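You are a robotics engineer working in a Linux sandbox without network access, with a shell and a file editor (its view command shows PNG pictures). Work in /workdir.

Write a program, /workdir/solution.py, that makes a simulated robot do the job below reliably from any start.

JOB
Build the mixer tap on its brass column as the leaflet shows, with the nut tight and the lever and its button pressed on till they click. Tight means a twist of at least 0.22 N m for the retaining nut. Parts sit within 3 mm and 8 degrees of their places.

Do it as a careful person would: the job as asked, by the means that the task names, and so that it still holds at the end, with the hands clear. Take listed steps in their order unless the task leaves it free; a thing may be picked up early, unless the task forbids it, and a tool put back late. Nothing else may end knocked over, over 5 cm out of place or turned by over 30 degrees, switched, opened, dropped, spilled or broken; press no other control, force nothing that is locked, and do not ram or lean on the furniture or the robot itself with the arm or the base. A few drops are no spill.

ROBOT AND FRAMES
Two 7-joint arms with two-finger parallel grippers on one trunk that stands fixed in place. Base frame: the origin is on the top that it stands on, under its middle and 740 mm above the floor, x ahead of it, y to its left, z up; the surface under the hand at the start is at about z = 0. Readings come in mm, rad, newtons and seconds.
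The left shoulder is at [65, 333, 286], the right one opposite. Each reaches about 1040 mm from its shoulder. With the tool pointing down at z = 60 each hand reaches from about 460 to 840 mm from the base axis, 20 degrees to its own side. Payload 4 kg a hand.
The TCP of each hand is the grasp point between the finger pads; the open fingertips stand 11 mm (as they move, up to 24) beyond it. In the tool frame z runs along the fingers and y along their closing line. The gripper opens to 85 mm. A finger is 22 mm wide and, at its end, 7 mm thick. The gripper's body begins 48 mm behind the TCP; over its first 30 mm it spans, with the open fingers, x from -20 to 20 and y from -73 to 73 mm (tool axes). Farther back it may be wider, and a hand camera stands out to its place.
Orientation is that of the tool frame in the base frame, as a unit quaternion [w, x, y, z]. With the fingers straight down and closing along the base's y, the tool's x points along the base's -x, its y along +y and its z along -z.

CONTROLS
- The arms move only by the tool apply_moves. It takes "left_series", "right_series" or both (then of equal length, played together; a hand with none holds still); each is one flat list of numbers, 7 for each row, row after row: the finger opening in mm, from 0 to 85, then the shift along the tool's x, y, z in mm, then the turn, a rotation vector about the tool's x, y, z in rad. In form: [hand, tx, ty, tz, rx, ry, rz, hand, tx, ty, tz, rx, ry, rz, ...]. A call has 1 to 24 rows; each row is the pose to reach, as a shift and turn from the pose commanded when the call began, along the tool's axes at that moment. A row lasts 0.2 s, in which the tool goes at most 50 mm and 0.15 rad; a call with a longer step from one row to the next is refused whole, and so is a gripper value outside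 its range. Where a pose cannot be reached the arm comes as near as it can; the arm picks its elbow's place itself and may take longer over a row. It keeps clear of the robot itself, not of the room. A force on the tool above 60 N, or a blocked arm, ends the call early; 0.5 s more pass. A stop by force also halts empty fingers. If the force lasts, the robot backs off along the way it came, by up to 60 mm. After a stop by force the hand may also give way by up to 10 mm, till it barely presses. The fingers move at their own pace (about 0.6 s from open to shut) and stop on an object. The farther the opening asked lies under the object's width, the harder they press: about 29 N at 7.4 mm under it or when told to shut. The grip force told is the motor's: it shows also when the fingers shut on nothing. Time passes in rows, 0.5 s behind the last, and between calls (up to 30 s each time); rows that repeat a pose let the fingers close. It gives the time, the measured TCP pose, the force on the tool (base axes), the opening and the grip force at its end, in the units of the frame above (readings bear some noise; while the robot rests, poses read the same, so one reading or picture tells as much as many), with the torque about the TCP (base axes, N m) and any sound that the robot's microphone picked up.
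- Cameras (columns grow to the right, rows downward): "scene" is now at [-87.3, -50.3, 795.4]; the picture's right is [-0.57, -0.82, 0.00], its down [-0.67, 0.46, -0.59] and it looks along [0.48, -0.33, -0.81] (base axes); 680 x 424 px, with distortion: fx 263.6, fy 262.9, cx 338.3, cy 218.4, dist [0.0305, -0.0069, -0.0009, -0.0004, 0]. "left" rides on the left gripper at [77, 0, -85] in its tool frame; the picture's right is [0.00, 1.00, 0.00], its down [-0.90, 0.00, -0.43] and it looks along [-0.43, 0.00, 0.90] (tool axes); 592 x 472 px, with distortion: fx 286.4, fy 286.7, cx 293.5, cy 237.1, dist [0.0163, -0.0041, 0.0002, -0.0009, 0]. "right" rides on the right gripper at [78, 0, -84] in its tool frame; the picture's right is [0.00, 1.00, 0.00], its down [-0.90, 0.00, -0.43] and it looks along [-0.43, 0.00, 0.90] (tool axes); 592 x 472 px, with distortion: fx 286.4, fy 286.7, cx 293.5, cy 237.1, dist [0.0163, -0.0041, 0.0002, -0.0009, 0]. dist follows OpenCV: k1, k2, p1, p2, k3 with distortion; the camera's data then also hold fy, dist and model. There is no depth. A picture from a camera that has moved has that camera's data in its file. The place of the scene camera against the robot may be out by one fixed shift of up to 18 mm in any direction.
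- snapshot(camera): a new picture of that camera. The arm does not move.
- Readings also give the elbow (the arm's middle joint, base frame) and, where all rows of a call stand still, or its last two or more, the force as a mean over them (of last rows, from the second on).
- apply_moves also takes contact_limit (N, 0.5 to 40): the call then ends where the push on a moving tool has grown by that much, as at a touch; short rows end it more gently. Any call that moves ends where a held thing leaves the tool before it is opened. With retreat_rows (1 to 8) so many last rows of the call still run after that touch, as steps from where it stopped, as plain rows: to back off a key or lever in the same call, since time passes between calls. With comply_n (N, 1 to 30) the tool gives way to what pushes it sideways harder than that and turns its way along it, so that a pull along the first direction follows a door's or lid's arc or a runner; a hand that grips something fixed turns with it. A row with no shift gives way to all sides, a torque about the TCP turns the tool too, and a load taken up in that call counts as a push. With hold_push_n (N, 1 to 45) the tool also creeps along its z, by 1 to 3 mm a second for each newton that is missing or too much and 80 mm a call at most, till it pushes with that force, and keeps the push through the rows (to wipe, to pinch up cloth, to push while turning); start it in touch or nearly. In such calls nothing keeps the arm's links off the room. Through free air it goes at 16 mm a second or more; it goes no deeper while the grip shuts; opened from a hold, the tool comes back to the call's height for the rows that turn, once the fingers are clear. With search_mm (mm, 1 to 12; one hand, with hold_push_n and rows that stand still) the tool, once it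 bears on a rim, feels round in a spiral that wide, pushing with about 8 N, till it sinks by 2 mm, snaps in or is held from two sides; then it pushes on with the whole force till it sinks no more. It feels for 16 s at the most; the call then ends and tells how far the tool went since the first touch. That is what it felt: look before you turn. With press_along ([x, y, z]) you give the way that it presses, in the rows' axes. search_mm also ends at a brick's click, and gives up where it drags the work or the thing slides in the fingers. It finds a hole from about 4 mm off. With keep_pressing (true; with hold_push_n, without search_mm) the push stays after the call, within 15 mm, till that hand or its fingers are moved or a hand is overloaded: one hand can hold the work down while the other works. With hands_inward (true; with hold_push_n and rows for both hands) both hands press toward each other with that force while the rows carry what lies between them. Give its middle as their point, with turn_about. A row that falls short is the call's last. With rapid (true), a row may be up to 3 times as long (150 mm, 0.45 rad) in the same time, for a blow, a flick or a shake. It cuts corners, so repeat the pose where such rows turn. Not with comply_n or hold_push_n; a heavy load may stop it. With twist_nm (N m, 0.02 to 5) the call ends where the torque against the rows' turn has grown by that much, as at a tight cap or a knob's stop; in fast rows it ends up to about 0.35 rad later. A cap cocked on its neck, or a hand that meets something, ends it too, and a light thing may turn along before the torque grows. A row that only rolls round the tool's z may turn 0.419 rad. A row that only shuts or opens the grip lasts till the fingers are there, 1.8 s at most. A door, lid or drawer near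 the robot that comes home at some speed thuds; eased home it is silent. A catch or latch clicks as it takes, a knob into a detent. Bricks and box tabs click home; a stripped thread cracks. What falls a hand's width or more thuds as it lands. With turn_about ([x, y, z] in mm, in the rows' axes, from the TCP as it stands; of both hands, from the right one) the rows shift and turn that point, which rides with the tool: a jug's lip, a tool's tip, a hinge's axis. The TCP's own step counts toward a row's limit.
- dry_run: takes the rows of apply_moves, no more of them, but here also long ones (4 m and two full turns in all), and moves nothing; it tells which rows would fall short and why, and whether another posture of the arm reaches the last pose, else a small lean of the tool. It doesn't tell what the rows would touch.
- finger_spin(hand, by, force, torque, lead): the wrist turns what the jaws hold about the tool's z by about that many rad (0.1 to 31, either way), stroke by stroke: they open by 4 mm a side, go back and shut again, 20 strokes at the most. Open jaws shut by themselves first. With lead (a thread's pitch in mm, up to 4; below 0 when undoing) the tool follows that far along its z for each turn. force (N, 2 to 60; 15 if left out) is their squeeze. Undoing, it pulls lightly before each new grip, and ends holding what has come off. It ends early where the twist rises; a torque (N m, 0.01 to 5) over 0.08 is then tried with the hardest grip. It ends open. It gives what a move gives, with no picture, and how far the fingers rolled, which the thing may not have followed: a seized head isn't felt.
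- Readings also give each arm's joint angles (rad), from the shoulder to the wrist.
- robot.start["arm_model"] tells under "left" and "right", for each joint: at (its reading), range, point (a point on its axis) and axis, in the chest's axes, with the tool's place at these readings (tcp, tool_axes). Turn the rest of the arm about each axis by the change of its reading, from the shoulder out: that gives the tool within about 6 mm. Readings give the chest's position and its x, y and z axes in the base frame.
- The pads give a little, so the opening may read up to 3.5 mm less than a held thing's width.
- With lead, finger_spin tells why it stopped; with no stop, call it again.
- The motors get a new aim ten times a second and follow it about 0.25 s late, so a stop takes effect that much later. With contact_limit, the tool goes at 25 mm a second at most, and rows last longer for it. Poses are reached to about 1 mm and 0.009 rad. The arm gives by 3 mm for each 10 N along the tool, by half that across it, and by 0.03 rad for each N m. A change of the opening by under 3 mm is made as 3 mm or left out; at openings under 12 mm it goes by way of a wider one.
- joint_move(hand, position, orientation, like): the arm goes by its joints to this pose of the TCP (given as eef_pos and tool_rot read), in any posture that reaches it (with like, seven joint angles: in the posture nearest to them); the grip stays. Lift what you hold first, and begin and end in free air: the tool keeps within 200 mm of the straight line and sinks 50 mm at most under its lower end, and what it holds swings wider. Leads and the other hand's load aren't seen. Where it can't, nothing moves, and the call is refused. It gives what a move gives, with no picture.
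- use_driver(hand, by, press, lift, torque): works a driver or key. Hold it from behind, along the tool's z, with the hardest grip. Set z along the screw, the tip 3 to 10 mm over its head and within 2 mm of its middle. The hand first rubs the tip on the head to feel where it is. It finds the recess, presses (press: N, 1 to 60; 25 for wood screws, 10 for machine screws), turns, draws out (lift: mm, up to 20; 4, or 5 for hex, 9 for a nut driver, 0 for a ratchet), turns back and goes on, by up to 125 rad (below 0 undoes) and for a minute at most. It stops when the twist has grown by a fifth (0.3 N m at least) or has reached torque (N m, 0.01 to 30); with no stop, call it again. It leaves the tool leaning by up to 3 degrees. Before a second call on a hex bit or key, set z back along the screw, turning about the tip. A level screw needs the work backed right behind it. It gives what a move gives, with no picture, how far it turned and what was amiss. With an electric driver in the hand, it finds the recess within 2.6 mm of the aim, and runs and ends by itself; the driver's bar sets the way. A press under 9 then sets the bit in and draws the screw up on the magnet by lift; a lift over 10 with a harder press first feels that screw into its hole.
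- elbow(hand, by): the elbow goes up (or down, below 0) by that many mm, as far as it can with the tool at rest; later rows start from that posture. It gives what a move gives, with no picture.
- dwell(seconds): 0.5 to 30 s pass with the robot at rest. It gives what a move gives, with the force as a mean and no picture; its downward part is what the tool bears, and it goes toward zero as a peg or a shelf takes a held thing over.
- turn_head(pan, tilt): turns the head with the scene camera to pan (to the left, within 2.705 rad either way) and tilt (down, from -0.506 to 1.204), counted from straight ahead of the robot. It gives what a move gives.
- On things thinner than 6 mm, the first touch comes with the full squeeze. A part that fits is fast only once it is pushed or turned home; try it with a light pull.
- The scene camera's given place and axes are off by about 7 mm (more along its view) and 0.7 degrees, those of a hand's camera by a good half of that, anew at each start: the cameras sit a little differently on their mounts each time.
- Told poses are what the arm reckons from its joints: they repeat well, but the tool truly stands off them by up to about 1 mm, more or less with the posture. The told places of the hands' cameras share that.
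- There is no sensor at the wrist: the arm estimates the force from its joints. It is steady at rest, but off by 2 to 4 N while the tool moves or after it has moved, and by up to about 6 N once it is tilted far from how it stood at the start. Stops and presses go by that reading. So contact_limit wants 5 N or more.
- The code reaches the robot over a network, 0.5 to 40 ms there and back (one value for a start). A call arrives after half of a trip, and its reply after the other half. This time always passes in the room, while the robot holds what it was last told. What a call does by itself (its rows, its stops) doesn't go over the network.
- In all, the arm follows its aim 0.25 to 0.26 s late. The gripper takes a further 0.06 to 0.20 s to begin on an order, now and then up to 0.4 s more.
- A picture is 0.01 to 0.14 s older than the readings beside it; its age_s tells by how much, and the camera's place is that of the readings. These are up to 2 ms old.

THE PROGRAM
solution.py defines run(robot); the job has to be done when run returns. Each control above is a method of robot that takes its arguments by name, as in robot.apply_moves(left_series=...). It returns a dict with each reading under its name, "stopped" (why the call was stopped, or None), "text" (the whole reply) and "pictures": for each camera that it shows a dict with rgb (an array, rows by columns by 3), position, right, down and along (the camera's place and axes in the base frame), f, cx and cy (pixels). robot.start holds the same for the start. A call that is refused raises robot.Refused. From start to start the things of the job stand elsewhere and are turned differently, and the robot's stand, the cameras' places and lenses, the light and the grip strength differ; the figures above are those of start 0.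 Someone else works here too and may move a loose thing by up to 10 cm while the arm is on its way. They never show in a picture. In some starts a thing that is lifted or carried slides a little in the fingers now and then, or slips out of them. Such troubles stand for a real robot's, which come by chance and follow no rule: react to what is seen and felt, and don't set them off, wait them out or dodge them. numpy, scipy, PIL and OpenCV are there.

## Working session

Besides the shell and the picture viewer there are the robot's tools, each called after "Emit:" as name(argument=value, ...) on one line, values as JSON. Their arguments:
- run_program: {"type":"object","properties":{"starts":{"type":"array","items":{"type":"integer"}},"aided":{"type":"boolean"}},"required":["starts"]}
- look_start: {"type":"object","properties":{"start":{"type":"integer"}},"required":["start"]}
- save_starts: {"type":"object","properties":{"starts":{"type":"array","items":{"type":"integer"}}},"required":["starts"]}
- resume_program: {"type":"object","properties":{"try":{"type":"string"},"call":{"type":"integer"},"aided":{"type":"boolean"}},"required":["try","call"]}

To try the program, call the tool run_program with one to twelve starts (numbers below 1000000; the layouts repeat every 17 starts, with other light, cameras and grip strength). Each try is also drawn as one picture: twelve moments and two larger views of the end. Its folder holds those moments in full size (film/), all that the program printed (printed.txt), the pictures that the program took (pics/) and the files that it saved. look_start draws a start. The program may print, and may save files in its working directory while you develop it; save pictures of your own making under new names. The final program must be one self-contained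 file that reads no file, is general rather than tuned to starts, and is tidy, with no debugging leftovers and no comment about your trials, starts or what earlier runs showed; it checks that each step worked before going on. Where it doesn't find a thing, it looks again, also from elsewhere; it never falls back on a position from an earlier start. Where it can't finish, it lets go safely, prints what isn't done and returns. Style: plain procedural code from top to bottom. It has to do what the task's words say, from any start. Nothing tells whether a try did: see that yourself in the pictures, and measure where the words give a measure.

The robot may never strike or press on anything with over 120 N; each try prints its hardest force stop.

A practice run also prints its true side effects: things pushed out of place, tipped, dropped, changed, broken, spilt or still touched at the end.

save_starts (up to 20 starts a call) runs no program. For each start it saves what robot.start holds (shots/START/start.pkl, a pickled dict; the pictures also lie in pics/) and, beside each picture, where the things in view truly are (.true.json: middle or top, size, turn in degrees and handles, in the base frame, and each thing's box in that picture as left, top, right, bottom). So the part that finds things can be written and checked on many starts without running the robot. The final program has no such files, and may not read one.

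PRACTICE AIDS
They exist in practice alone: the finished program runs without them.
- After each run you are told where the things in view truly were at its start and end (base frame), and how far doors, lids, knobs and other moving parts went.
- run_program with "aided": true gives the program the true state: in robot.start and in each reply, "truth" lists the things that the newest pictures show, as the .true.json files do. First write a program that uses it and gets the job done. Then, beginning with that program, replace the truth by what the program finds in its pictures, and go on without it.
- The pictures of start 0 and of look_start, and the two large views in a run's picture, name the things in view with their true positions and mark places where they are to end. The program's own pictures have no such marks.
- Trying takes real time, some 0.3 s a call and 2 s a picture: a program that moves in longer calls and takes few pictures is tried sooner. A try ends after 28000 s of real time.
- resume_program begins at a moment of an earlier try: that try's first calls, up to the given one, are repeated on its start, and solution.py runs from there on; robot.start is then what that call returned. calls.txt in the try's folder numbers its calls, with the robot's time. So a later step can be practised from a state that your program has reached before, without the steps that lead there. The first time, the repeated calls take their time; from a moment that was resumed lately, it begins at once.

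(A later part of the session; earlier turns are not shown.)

Emit:
run_program(starts=[7208,7209,7210,7211,7212,7213,7214,7215,7216,7217,7218,7219])

```text
start 7208: the program ran to its end; ended at 877 s after 443 calls; force stops 0; side effects: none; picture: runs/058_start7208/film.png
truly, at the start (base frame, mm): foot ring middle [283.0, -115.0, 6.0], turned 139.0 degrees; glide ring middle [156.0, -399.0, 4.0], turned -130.0 degrees; swivel spout middle [353.0, -198.0, 25.0], turned 74.0 degrees; glide ring middle [253.0, -441.0, 4.0], turned -71.0 degrees; mixer cartridge middle [533.0, -773.0, 35.0], turned 7.0 degrees; limiter ring middle [493.0, -98.0, 5.0], turned 160.0 degrees; cover dome middle [291.0, -746.0, 22.0], turned -31.0 degrees; retaining nut middle [325.0, -609.0, 15.0], turned 25.0 degrees; tap lever middle [282.0, -306.0, 17.0], turned -179.0 degrees; cover button middle [386.0, -538.0, 8.0], turned 96.0 degrees; leaflet middle [619.0, -385.0, 133.0], turned -90.0 degrees; spout rest middle [382.0, -153.0, 23.0], turned 4.0 degrees; filter cartridge middle [285.0, 185.0, 48.0], turned 25.0 degrees; filter cartridge middle [355.0, 255.0, 48.0], turned 50.0 degrees
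truly, at the end (base frame, mm): foot ring middle [385.0, -385.0, 26.0], turned 3.0 degrees; glide ring middle [385.0, -385.0, 87.0], turned -39.0 degrees; swivel spout middle [311.0, -385.0, 78.0], turned -90.0 degrees; glide ring middle [385.0, -385.0, 36.0], turned -26.0 degrees; limiter ring middle [385.0, -385.0, 126.0], turned 138.0 degrees; cover dome middle [384.0, -385.0, 112.0], turned 14.0 degrees; tap lever middle [349.0, -384.0, 153.0], turned -90.0 degrees; cover button middle [385.0, -384.0, 166.0], turned 119.0 degrees; filter cartridge middle [355.0, 255.0, 48.0], turned 50.0 degrees; filter cartridge middle [255.0, 275.0, 48.0], turned 0.0 degrees; filter cartridge middle [285.0, 185.0, 48.0], turned 25.0 degrees; leaflet middle [619.0, -385.0, 133.0], turned -90.0 degrees; filter base middle [395.0, 515.0, 85.0], turned -90.0 degrees; spout rest middle [382.0, -153.0, 23.0], turned 4.0 degrees
Trying again, since that ring is not the foot ring.
Trying again, since that ring is not the foot ring.
The tap is built.

start 7209: the program ran to its end; ended at 793 s after 405 calls; force stops 0; side effects: none; picture: runs/058_start7209/film.png
truly, at the start (base frame, mm): foot ring middle [173.0, 206.0, 6.0], turned -77.0 degrees; glide ring middle [183.0, 355.0, 4.0], turned 84.0 degrees; swivel spout middle [163.0, 144.0, 28.0], turned 63.0 degrees; glide ring middle [374.0, -121.0, 4.0], turned -27.0 degrees; mixer cartridge middle [255.0, -192.0, 35.0], turned 142.0 degrees; limiter ring middle [-25.0, 363.0, 5.0], turned -24.0 degrees; cover dome middle [137.0, 20.0, 22.0], turned -13.0 degrees; retaining nut middle [258.0, 2.0, 15.0], turned 153.0 degrees; tap lever middle [215.0, -97.0, 17.0], turned -110.0 degrees; cover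 button middle [393.0, 4.0, 8.0], turned 38.0 degrees; leaflet middle [562.0, 103.0, 133.0], turned -92.0 degrees; spout rest middle [345.0, 388.0, 23.0], turned 0.0 degrees
truly, at the end (base frame, mm): foot ring middle [335.0, 115.0, 26.0], turned -102.0 degrees; glide ring middle [335.0, 115.0, 36.0], turned -4.0 degrees; swivel spout middle [261.0, 115.0, 78.0], turned -90.0 degrees; glide ring middle [335.0, 115.0, 87.0], turned -26.0 degrees; cover dome middle [335.0, 115.0, 112.0], turned -12.0 degrees; tap lever middle [298.0, 114.0, 153.0], turned -88.0 degrees; cover button middle [335.0, 115.0, 166.0], turned -8.0 degrees; spout rest middle [345.0, 388.0, 23.0], turned 0.0 degrees; leaflet middle [562.0, 103.0, 133.0], turned -92.0 degrees
The tap is built.

start 7210: the program ran to its end; ended at 997 s after 520 calls; force stops 0; side effects: none; picture: runs/058_start7210/film.png
truly, at the start (base frame, mm): foot ring middle [175.0, -144.0, 6.0], turned 112.0 degrees; glide ring middle [150.0, 23.0, 4.0], turned -18.0 degrees; swivel spout middle [308.0, 195.0, 28.0], turned 128.0 degrees; glide ring middle [145.0, -432.0, 4.0], turned -92.0 degrees; mixer cartridge middle [263.0, -313.0, 35.0], turned -83.0 degrees; limiter ring middle [472.0, 109.0, 5.0], turned 159.0 degrees; cover dome middle [429.0, -305.0, 22.0], turned -177.0 degrees; retaining nut middle [342.0, -320.0, 15.0], turned 29.0 degrees; tap lever middle [450.0, -425.0, 17.0], turned -47.0 degrees; cover button middle [248.0, -480.0, 8.0], turned -28.0 degrees; leaflet middle [624.0, -113.0, 133.0], turned -90.0 degrees
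truly, at the end (base frame, mm): foot ring middle [385.0, -135.0, 26.0], turned 87.0 degrees; glide ring middle [385.0, -135.0, 87.0], turned -41.0 degrees; swivel spout middle [311.0, -134.0, 78.0], turned -91.0 degrees; glide ring middle [385.0, -135.0, 36.0], turned 16.0 degrees; cover dome middle [384.0, -136.0, 112.0], turned -156.0 degrees; tap lever middle [349.0, -135.0, 153.0], turned -90.0 degrees; cover button middle [385.0, -135.0, 166.0], turned 39.0 degrees; filter cartridge middle [285.0, 435.0, 48.0], turned 25.0 degrees; filter cartridge middle [355.0, 505.0, 48.0], turned 50.0 degrees; spout rest middle [308.0, 178.0, 23.0], turned 4.0 degrees; filter cartridge middle [255.0, 525.0, 48.0], turned 0.0 degrees; leaflet middle [624.0, -113.0, 133.0], turned -90.0 degrees; filter housing middle [395.0, 697.0, 93.0], turned -90.0 degrees; stained cartridge middle [395.0, 697.0, 82.0], turned -10.0 degrees
Trying again, since that ring is not the foot ring.
Trying again, since that ring is not the foot ring.
Trying again, since the fingers did not close on the glide ring as they should.
Trying again, since the right arm was stopped on its way: stopped in row 6 (right hand): the held thing left the tool; the commanded pose is now the measured one.
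The tap is built.

start 7211: the program ran to its end; ended at 1145 s after 625 calls; force stops 0; side effects: none; picture: runs/058_start7211/film.png
truly, at the start (base frame, mm): foot ring middle [265.0, -87.0, 6.0], turned 16.0 degrees; glide ring middle [157.0, -336.0, 4.0], turned -108.0 degrees; swivel spout middle [426.0, -245.0, 32.0], turned -160.0 degrees; glide ring middle [225.0, -769.0, 4.0], turned -4.0 degrees; mixer cartridge middle [320.0, -630.0, 35.0], turned -37.0 degrees; limiter ring middle [262.0, -179.0, 5.0], turned 146.0 degrees; cover dome middle [213.0, -473.0, 22.0], turned -154.0 degrees; retaining nut middle [110.0, -738.0, 15.0], turned -173.0 degrees; tap lever middle [426.0, -729.0, 17.0], turned 42.0 degrees; cover button middle [173.0, -548.0, 8.0], turned -16.0 degrees; spout rest middle [410.0, -219.0, 23.0], turned -15.0 degrees; filter cartridge middle [285.0, 85.0, 48.0], turned 25.0 degrees; filter cartridge middle [355.0, 155.0, 48.0], turned 50.0 degrees; filter cartridge middle [255.0, 175.0, 48.0], turned 0.0 degrees
truly, at the end (base frame, mm): foot ring middle [385.0, -485.0, 26.0], turned -75.0 degrees; glide ring middle [385.0, -485.0, 87.0], turned -132.0 degrees; swivel spout middle [311.0, -485.0, 78.0], turned -90.0 degrees; glide ring middle [385.0, -485.0, 36.0], turned 40.0 degrees; limiter ring middle [385.0, -485.0, 126.0], turned 55.0 degrees; cover dome middle [385.0, -485.0, 112.0], turned -110.0 degrees; tap lever middle [348.0, -485.0, 153.0], turned -90.0 degrees; cover button middle [385.0, -486.0, 166.0], turned 30.0 degrees; filter housing middle [395.0, 347.0, 93.0], turned -90.0 degrees; stained cartridge middle [395.0, 347.0, 82.0], turned -10.0 degrees; filter base middle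 [395.0, 415.0, 85.0], turned -90.0 degrees; filter cartridge middle [355.0, 155.0, 48.0], turned 50.0 degrees; spout rest middle [410.0, -219.0, 23.0], turned -15.0 degrees; filter cartridge middle [255.0, 175.0, 48.0], turned 0.0 degrees; leaflet middle [624.0, -487.0, 133.0], turned -91.0 degrees; filter cartridge middle [285.0, 85.0, 48.0], turned 25.0 degrees
Trying again, since the fingers did not close on the foot ring as they should.
Trying again, since that ring is not the foot ring.
Trying again, since that ring is not the foot ring.
Trying again, since the foot ring is no longer where it was.
Trying again, since the foot ring is no longer where it was.
The tap is built.

start 7212: the program ran to its end; ended at 1081 s after 566 calls; force stops 0; side effects: none; picture: runs/058_start7212/film.png
truly, at the start (base frame, mm): foot ring middle [225.0, -218.0, 6.0], turned 0.0 degrees; glide ring middle [203.0, 57.0, 4.0], turned 95.0 degrees; swivel spout middle [331.0, 266.0, 36.0], turned -109.0 degrees; glide ring middle [506.0, -309.0, 4.0], turned -163.0 degrees; mixer cartridge middle [205.0, -80.0, 35.0], turned 62.0 degrees; limiter ring middle [163.0, 129.0, 5.0], turned -20.0 degrees; cover dome middle [312.0, -168.0, 22.0], turned 91.0 degrees; retaining nut middle [269.0, -332.0, 15.0], turned 142.0 degrees; tap lever middle [447.0, -195.0, 17.0], turned 2.0 degrees; cover button middle [373.0, -264.0, 8.0], turned -27.0 degrees; leaflet middle [611.0, -11.0, 133.0], turned -87.0 degrees; spout rest middle [400.0, 225.0, 23.0], turned -4.0 degrees
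truly, at the end (base frame, mm): foot ring middle [385.0, -35.0, 26.0], turned 0.0 degrees; glide ring middle [385.0, -35.0, 36.0], turned 139.0 degrees; swivel spout middle [311.0, -36.0, 78.0], turned -89.0 degrees; glide ring middle [386.0, -35.0, 87.0], turned 174.0 degrees; limiter ring middle [385.0, -35.0, 126.0], turned -38.0 degrees; cover dome middle [385.0, -34.0, 112.0], turned 117.0 degrees; tap lever middle [348.0, -35.0, 153.0], turned -90.0 degrees; cover button middle [385.0, -35.0, 166.0], turned -5.0 degrees; spout rest middle [400.0, 225.0, 23.0], turned -4.0 degrees; filter cartridge middle [285.0, 535.0, 48.0], turned 25.0 degrees; filter cartridge middle [355.0, 605.0, 48.0], turned 50.0 degrees
Trying again, since that ring is not the foot ring.
Trying again, since that ring is not the foot ring.
Trying again, since the right arm was stopped on its way: stopped in row 5 (right hand): the held thing left the tool; the commanded pose is now the measured one.
The tap is built.

start 7213: the program ran to its end; ended at 783 s after 419 calls; force stops 0; side effects: none; picture: runs/058_start7213/film.png
truly, at the start (base frame, mm): foot ring middle [218.0, -336.0, 6.0], turned 83.0 degrees; glide ring middle [371.0, -286.0, 4.0], turned -101.0 degrees; swivel spout middle [410.0, 0.0, 28.0], turned 65.0 degrees; glide ring middle [278.0, -631.0, 4.0], turned -133.0 degrees; mixer cartridge middle [371.0, -653.0, 35.0], turned 37.0 degrees; limiter ring middle [142.0, -203.0, 5.0], turned -24.0 degrees; cover dome middle [268.0, -444.0, 22.0], turned -18.0 degrees; retaining nut middle [327.0, -795.0, 15.0], turned -130.0 degrees; tap lever middle [262.0, -543.0, 17.0], turned -100.0 degrees; cover button middle [421.0, -548.0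, 8.0], turned -85.0 degrees; spout rest middle [425.0, -119.0, 23.0], turned -6.0 degrees; filter cartridge middle [285.0, 135.0, 48.0], turned 25.0 degrees; filter cartridge middle [355.0, 205.0, 48.0], turned 50.0 degrees
truly, at the end (base frame, mm): foot ring middle [385.0, -434.0, 26.0], turned 17.0 degrees; glide ring middle [386.0, -435.0, 36.0], turned -79.0 degrees; swivel spout middle [311.0, -436.0, 78.0], turned -89.0 degrees; glide ring middle [384.0, -435.0, 87.0], turned -110.0 degrees; cover dome middle [385.0, -435.0, 112.0], turned 5.0 degrees; tap lever middle [348.0, -436.0, 153.0], turned -89.0 degrees; cover button middle [385.0, -435.0, 166.0], turned -16.0 degrees; filter housing middle [395.0, 397.0, 93.0], turned -90.0 degrees; stained cartridge middle [395.0, 397.0, 82.0], turned -10.0 degrees; filter housing middle [395.0, 492.0, 93.0], turned -90.0 degrees; stained cartridge middle [395.0, 492.0, 82.0], turned -10.0 degrees; filter cartridge middle [355.0, 205.0, 48.0], turned 50.0 degrees; leaflet middle [604.0, -389.0, 133.0], turned -92.0 degrees; filter cartridge middle [255.0, 225.0, 48.0], turned 0.0 degrees; filter housing middle [395.0, 587.0, 93.0], turned -90.0 degrees; filter base middle [395.0, 465.0, 85.0], turned -90.0 degrees
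Trying again, since that ring is not the foot ring.
Trying again, since that ring is not the foot ring.
The tap is built.

start 7214: the program ran to its end; ended at 1396 s after 705 calls; force stops 0; side effects: none; picture: runs/058_start7214/film.png
truly, at the start (base frame, mm): foot ring middle [298.0, 232.0, 6.0], turned -6.0 degrees; glide ring middle [23.0, 167.0, 4.0], turned 68.0 degrees; swivel spout middle [218.0, 446.0, 29.0], turned 125.0 degrees; glide ring middle [439.0, -122.0, 4.0], turned 8.0 degrees; mixer cartridge middle [261.0, 150.0, 35.0], turned 81.0 degrees; cover dome middle [108.0, -34.0, 22.0], turned -107.0 degrees; retaining nut middle [341.0, -205.0, 15.0], turned 106.0 degrees; tap lever middle [168.0, -236.0, 17.0], turned -100.0 degrees; cover button middle [313.0, -60.0, 8.0], turned -159.0 degrees; spout rest middle [395.0, 338.0, 23.0], turned 0.0 degrees; leaflet middle [578.0, 173.0, 133.0], turned -87.0 degrees; filter cartridge middle [355.0, 705.0, 48.0], turned 50.0 degrees; filter cartridge middle [255.0, 725.0, 48.0], turned 0.0 degrees
truly, at the end (base frame, mm): foot ring middle [385.0, 65.0, 26.0], turned -4.0 degrees; glide ring middle [386.0, 65.0, 36.0], turned 92.0 degrees; swivel spout middle [358.0, 134.0, 78.0], turned -159.0 degrees; glide ring middle [385.0, 65.0, 87.0], turned -16.0 degrees; mixer cartridge middle [383.0, 65.0, 117.0], turned -90.0 degrees; limiter ring middle [385.0, 65.0, 126.0], turned -115.0 degrees; cover dome middle [186.0, -15.0, 22.0], turned -170.0 degrees; retaining nut middle [385.0, 65.0, 106.0], turned 85.0 degrees; tap lever middle [168.0, -236.0, 17.0], turned -100.0 degrees; cover button middle [313.0, -60.0, 8.0], turned -159.0 degrees; spout rest middle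 [395.0, 338.0, 23.0], turned 0.0 degrees; leaflet middle [578.0, 173.0, 133.0], turned -87.0 degrees; filter cartridge middle [285.0, 635.0, 48.0], turned 25.0 degrees
Trying again, since that ring is not the foot ring.
Trying again, since that ring is not the foot ring.
Trying again, since the left arm was stopped on its way: stopped in row 8 (left hand): the held thing left the tool; the commanded pose is now the measured one.
Giving up, since the dome was not found.
Not done: dome, lever, button.

start 7215: the program ran to its end; ended at 1073 s after 564 calls; force stops 0; side effects: none; picture: runs/058_start7215/film.png
truly, at the start (base frame, mm): foot ring middle [228.0, 183.0, 6.0], turned -109.0 degrees; glide ring middle [206.0, 65.0, 4.0], turned 84.0 degrees; swivel spout middle [240.0, 280.0, 28.0], turned 86.0 degrees; glide ring middle [229.0, -123.0, 4.0], turned -126.0 degrees; mixer cartridge middle [129.0, 56.0, 35.0], turned -99.0 degrees; limiter ring middle [237.0, 404.0, 5.0], turned -110.0 degrees; cover dome middle [355.0, -82.0, 22.0], turned -103.0 degrees; retaining nut middle [301.0, -366.0, 15.0], turned 119.0 degrees; tap lever middle [437.0, -124.0, 17.0], turned -171.0 degrees; cover button middle [60.0, -176.0, 8.0], turned -67.0 degrees; leaflet middle [559.0, 177.0, 133.0], turned -86.0 degrees; spout rest middle [395.0, 337.0, 23.0], turned 0.0 degrees; filter cartridge middle [285.0, 635.0, 48.0], turned 25.0 degrees
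truly, at the end (base frame, mm): foot ring middle [385.0, 65.0, 26.0], turned -111.0 degrees; glide ring middle [385.0, 65.0, 36.0], turned 83.0 degrees; swivel spout middle [311.0, 65.0, 78.0], turned -90.0 degrees; glide ring middle [385.0, 65.0, 87.0], turned -105.0 degrees; cover dome middle [386.0, 65.0, 112.0], turned -104.0 degrees; tap lever middle [349.0, 64.0, 153.0], turned -89.0 degrees; cover button middle [385.0, 65.0, 167.0], turned 23.0 degrees; spout rest middle [395.0, 337.0, 23.0], turned 0.0 degrees; leaflet middle [559.0, 177.0, 133.0], turned -86.0 degrees; filter cartridge middle [285.0, 635.0, 48.0], turned 25.0 degrees
Trying again, since that ring is not the foot ring.
Trying again, since that ring is not the foot ring.
Trying again, since the fingers did not close on the glide ring as they should.
Trying again, since the left arm was stopped on its way: stopped in row 17 (left hand): the held thing left the tool; the commanded pose is now the measured one.
The tap is built.

start 7216: the program ran to its end; ended at 832 s after 439 calls; force stops 0; side effects: none; picture: runs/058_start7216/film.png
truly, at the start (base frame, mm): foot ring middle [233.0, -24.0, 6.0], turned 83.0 degrees; glide ring middle [222.0, -267.0, 4.0], turned 75.0 degrees; swivel spout middle [471.0, -146.0, 36.0], turned 104.0 degrees; glide ring middle [278.0, -747.0, 4.0], turned -131.0 degrees; mixer cartridge middle [406.0, -698.0, 35.0], turned 65.0 degrees; limiter ring middle [226.0, -105.0, 5.0], turned 65.0 degrees; cover dome middle [379.0, -618.0, 22.0], turned -73.0 degrees; retaining nut middle [262.0, -591.0, 15.0], turned -61.0 degrees; tap lever middle [223.0, -428.0, 17.0], turned -2.0 degrees; cover button middle [162.0, -711.0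, 8.0], turned 74.0 degrees; spout rest middle [421.0, -138.0, 23.0], turned 14.0 degrees; filter cartridge middle [285.0, 135.0, 48.0], turned 25.0 degrees; filter cartridge middle [355.0, 205.0, 48.0], turned 50.0 degrees
truly, at the end (base frame, mm): foot ring middle [385.0, -435.0, 26.0], turned -29.0 degrees; glide ring middle [385.0, -435.0, 87.0], turned 8.0 degrees; swivel spout middle [311.0, -435.0, 78.0], turned -89.0 degrees; glide ring middle [386.0, -434.0, 36.0], turned -158.0 degrees; cover dome middle [385.0, -434.0, 112.0], turned -50.0 degrees; tap lever middle [348.0, -436.0, 153.0], turned -89.0 degrees; cover button middle [385.0, -435.0, 166.0], turned 142.0 degrees; filter housing middle [395.0, 397.0, 93.0], turned -90.0 degrees; stained cartridge middle [395.0, 397.0, 82.0], turned -10.0 degrees; filter housing middle [395.0, 492.0, 93.0], turned -90.0 degrees; stained cartridge middle [395.0, 492.0, 82.0], turned -10.0 degrees; filter cartridge middle [355.0, 205.0, 48.0], turned 50.0 degrees; filter cartridge middle [255.0, 225.0, 48.0], turned 0.0 degrees; filter housing middle [395.0, 587.0, 93.0], turned -90.0 degrees; filter base middle [395.0, 465.0, 85.0], turned -90.0 degrees; leaflet middle [627.0, -433.0, 133.0], turned -92.0 degrees
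Trying again, since that ring is not the foot ring.
Trying again, since the lever is no longer where it was.
The tap is built.

start 7217: the program ran to its end; ended at 1073 s after 562 calls; force stops 0; side effects: none; picture: runs/058_start7217/film.png
truly, at the start (base frame, mm): foot ring middle [211.0, -261.0, 6.0], turned -144.0 degrees; glide ring middle [222.0, -537.0, 4.0], turned 21.0 degrees; swivel spout middle [447.0, -168.0, 28.0], turned -149.0 degrees; glide ring middle [375.0, -824.0, 4.0], turned -58.0 degrees; mixer cartridge middle [134.0, -834.0, 35.0], turned -145.0 degrees; limiter ring middle [466.0, -405.0, 5.0], turned 113.0 degrees; cover dome middle [378.0, -938.0, 22.0], turned 25.0 degrees; retaining nut middle [180.0, -740.0, 15.0], turned -9.0 degrees; tap lever middle [426.0, -744.0, 17.0], turned -94.0 degrees; cover button middle [479.0, -636.0, 8.0], turned -105.0 degrees; filter cartridge middle [355.0, 105.0, 48.0], turned 50.0 degrees; filter cartridge middle [285.0, 35.0, 48.0], turned 25.0 degrees; filter cartridge middle [255.0, 125.0, 48.0], turned 0.0 degrees; spout rest middle [385.0, -239.0, 23.0], turned 4.0 degrees; filter housing middle [395.0, 297.0, 93.0], turned -90.0 degrees
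truly, at the end (base frame, mm): foot ring middle [385.0, -535.0, 26.0], turned 174.0 degrees; glide ring middle [385.0, -535.0, 36.0], turned 19.0 degrees; swivel spout middle [311.0, -536.0, 78.0], turned -89.0 degrees; glide ring middle [385.0, -535.0, 87.0], turned 10.0 degrees; limiter ring middle [385.0, -535.0, 126.0], turned 90.0 degrees; cover dome middle [385.0, -535.0, 112.0], turned 50.0 degrees; tap lever middle [348.0, -535.0, 153.0], turned -89.0 degrees; cover button middle [385.0, -535.0, 166.0], turned -105.0 degrees; filter housing middle [395.0, 297.0, 93.0], turned -90.0 degrees; filter housing middle [395.0, 392.0, 93.0], turned -90.0 degrees; stained cartridge middle [395.0, 297.0, 82.0], turned -10.0 degrees; stained cartridge middle [395.0, 392.0, 82.0], turned -10.0 degrees; filter base middle [395.0, 365.0, 85.0], turned -90.0 degrees; spout rest middle [385.0, -239.0, 23.0], turned 4.0 degrees; filter cartridge middle [355.0, 105.0, 48.0], turned 50.0 degrees; filter cartridge middle [255.0, 125.0, 48.0], turned 0.0 degrees
Trying again, since that ring is not the foot ring.
Trying again, since that ring is not the foot ring.
Trying again, since the right arm was stopped on its way: stopped in row 6 (right hand): the held thing left the tool; the commanded pose is now the measured one.
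The tap is built.

start 7218: the program ran to its end; ended at 792 s after 399 calls; force stops 0; side effects: none; picture: runs/058_start7218/film.png
truly, at the start (base frame, mm): foot ring middle [210.0, -388.0, 6.0], turned -130.0 degrees; glide ring middle [157.0, -184.0, 4.0], turned -52.0 degrees; swivel spout middle [400.0, -158.0, 28.0], turned 88.0 degrees; glide ring middle [158.0, -485.0, 4.0], turned 27.0 degrees; mixer cartridge middle [472.0, -503.0, 35.0], turned 106.0 degrees; limiter ring middle [196.0, -100.0, 5.0], turned 160.0 degrees; cover dome middle [336.0, -617.0, 22.0], turned 172.0 degrees; retaining nut middle [193.0, -729.0, 15.0], turned 97.0 degrees; tap lever middle [162.0, -565.0, 17.0], turned -88.0 degrees; cover button middle [346.0, -548.0, 8.0], turned 175.0 degrees; spout rest middle [411.0, -152.0, 23.0], turned -8.0 degrees; filter cartridge middle [355.0, 255.0, 48.0], turned 50.0 degrees; filter cartridge middle [285.0, 185.0, 48.0], turned 25.0 degrees; leaflet middle [627.0, -368.0, 133.0], turned -88.0 degrees
truly, at the end (base frame, mm): foot ring middle [385.0, -385.0, 26.0], turned 160.0 degrees; glide ring middle [385.0, -385.0, 87.0], turned -122.0 degrees; swivel spout middle [311.0, -384.0, 78.0], turned -90.0 degrees; glide ring middle [386.0, -385.0, 36.0], turned 98.0 degrees; cover dome middle [385.0, -385.0, 112.0], turned 170.0 degrees; tap lever middle [348.0, -385.0, 153.0], turned -90.0 degrees; cover button middle [385.0, -385.0, 166.0], turned -139.0 degrees; filter housing middle [395.0, 447.0, 93.0], turned -90.0 degrees; stained cartridge middle [395.0, 447.0, 82.0], turned -10.0 degrees; filter cartridge middle [355.0, 255.0, 48.0], turned 50.0 degrees; filter cartridge middle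 [255.0, 275.0, 48.0], turned 0.0 degrees; filter cartridge middle [285.0, 185.0, 48.0], turned 25.0 degrees; leaflet middle [627.0, -368.0, 133.0], turned -88.0 degrees; spout rest middle [408.0, -162.0, 23.0], turned -8.0 degrees; filter base middle [395.0, 515.0, 85.0], turned -90.0 degrees
The tap is built.

start 7219: the program ran to its end; ended at 959 s after 505 calls; force stops 0; side effects: none; picture: runs/058_start7219/film.png
truly, at the start (base frame, mm): foot ring middle [40.0, 201.0, 6.0], turned 50.0 degrees; glide ring middle [223.0, 342.0, 4.0], turned -113.0 degrees; swivel spout middle [256.0, 472.0, 28.0], turned 119.0 degrees; glide ring middle [106.0, 5.0, 4.0], turned 67.0 degrees; mixer cartridge middle [284.0, 222.0, 35.0], turned 72.0 degrees; cover dome middle [298.0, -397.0, 22.0], turned -87.0 degrees; retaining nut middle [275.0, 13.0, 15.0], turned 58.0 degrees; tap lever middle [401.0, -132.0, 17.0], turned 151.0 degrees; cover button middle [309.0, -195.0, 8.0], turned 25.0 degrees; leaflet middle [599.0, 145.0, 133.0], turned -86.0 degrees; spout rest middle [395.0, 337.0, 23.0], turned 0.0 degrees
truly, at the end (base frame, mm): foot ring middle [385.0, 65.0, 26.0], turned 31.0 degrees; glide ring middle [385.0, 66.0, 87.0], turned -155.0 degrees; swivel spout middle [311.0, 65.0, 78.0], turned -90.0 degrees; glide ring middle [385.0, 65.0, 36.0], turned 20.0 degrees; cover dome middle [385.0, 65.0, 112.0], turned -18.0 degrees; tap lever middle [348.0, 65.0, 153.0], turned -89.0 degrees; cover button middle [385.0, 66.0, 166.0], turned 47.0 degrees; spout rest middle [395.0, 337.0, 23.0], turned 0.0 degrees; leaflet middle [599.0, 145.0, 133.0], turned -86.0 degrees; filter cartridge middle [285.0, 635.0, 48.0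], turned 25.0 degrees
Trying again, since that ring is not the foot ring.
The tap is built.
```

```bash
cd /workdir; ls; ls src; ls runs/058_start7214; ls runs/058_start7214/pics | tail -50; cat runs/058_start7214/printed.txt; cmp solution.py final_058.py && echo same
```

```text
cal.pkl
dev.py
e1.py
e2.py
e3.py
e4.py
e5.py
ed.py
final.py
final_051.py
final_056.py
final_058.py
lg.sh
lib0.py
main0.py
mk.sh
mkfinal.py
mkres.py
mont.py
pics
runs
shots
show.py
solution.py
src
src_bak_0945
src_bak_1100
src_bak_1230
src_bak_1340
src_bak_1540
src_bak_1955
src_bak_2125
src_bak_2230
src_bak_2315
start0
t_alike.py
t_cal.py
t_cal2.py
t_cart.sh
t_close.py
t_col.py
t_colr.py
t_cov2.py
t_cover.py
t_det.py
t_detr.py
t_e.py
t_el.py
t_el2.py
t_fall.py
t_far.py
t_fit2.py
t_foot.py
t_foot2.py
t_geo.py
t_geo2.py
t_geo3.py
t_geo4.py
t_hem.py
t_hold.py
t_hub.py
t_kin.py
t_leads.py
t_lk.py
t_map.py
t_nb.py
t_over.py
t_pix.py
t_pl.py
t_pl2.py
t_pl3.py
t_plan.py
t_reg.py
t_ring.py
t_shadow.py
t_side.py
t_side2.py
t_sight.py
t_sit.py
t_sits.py
t_sits2.py
t_slip.py
t_slips.py
t_sp.py
t_sp2.py
t_spot.py
t_survey.py
t_sw.py
t_sw2.py
t_top.py
t_tr.py
t_turn.py
t_up.py
t_up2.py
t_up3.py
t_up4.py
t_up5.py
t_up6.py
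t_up7.py
t_v.py
t_w.py
t_w2.py
t_w3.py
t_x.py
t_yaw.py
t_yw.py
t_z.py
v
x1.py
x2.py
a_head.py
b_arm.py
c_move.py
d_cam.py
e_fit.py
f_plate.py
g_parts.py
h_room.py
i_find.py
j_fallen.py
j_grasp.py
k_handle.py
k_spout.py
k_turn.py
l_build.py
m_start.py
n_main.py
t1.py
t2.py
t3.py
t3lib.py
t4.py
y1.py
y2.py
y3.py
y4.py
y5.py
z_dev.py
z_lib.py
calls.txt
film
film.png
pics
printed.txt
solution.py
661_left.json
661_left.png
665_left.json
665_left.png
668_left.json
668_left.png
671_left.json
671_left.png
677_right.json
677_right.png
681_right.json
681_right.png
686_right.json
686_right.png
690_right.json
690_right.png
694_right.json
694_right.png
697_right.json
697_right.png
700_right.json
700_right.png
704_right.json
704_right.png
707_right.json
707_right.png
710_right.json
710_right.png
713_right.json
713_right.png
718_left.json
718_left.png
725_right.json
725_right.png
731_left.json
731_left.png
734_left.json
734_left.png
738_left.json
738_left.png
741_left.json
741_left.png
746_right.json
746_right.png
749_right.json
749_right.png
753_right.json
753_right.png
760_left.json
760_left.png
Trying again, since that ring is not the foot ring.
Trying again, since that ring is not the foot ring.
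Trying again, since the left arm was stopped on its way: stopped in row 8 (left hand): the held thing left the tool; the commanded pose is now the measured one.
Giving up, since the dome was not found.
Not done: dome, lever, button.
same
```

```bash
cd /workdir; wc -l src/*.py
```

```text
    82 src/a_head.py
    76 src/b_arm.py
   121 src/c_move.py
   116 src/d_cam.py
   133 src/e_fit.py
    52 src/f_plate.py
    98 src/g_parts.py
   151 src/h_room.py
   288 src/i_find.py
   194 src/j_fallen.py
   145 src/j_grasp.py
   149 src/k_handle.py
    95 src/k_spout.py
   213 src/k_turn.py
   228 src/l_build.py
    74 src/m_start.py
    23 src/n_main.py
    25 src/t1.py
    88 src/t2.py
    98 src/t3.py
    96 src/t3lib.py
   111 src/t4.py
    77 src/y1.py
    77 src/y2.py
    99 src/y3.py
    36 src/y4.py
   103 src/y5.py
    96 src/z_dev.py
    70 src/z_lib.py
  3214 total
```

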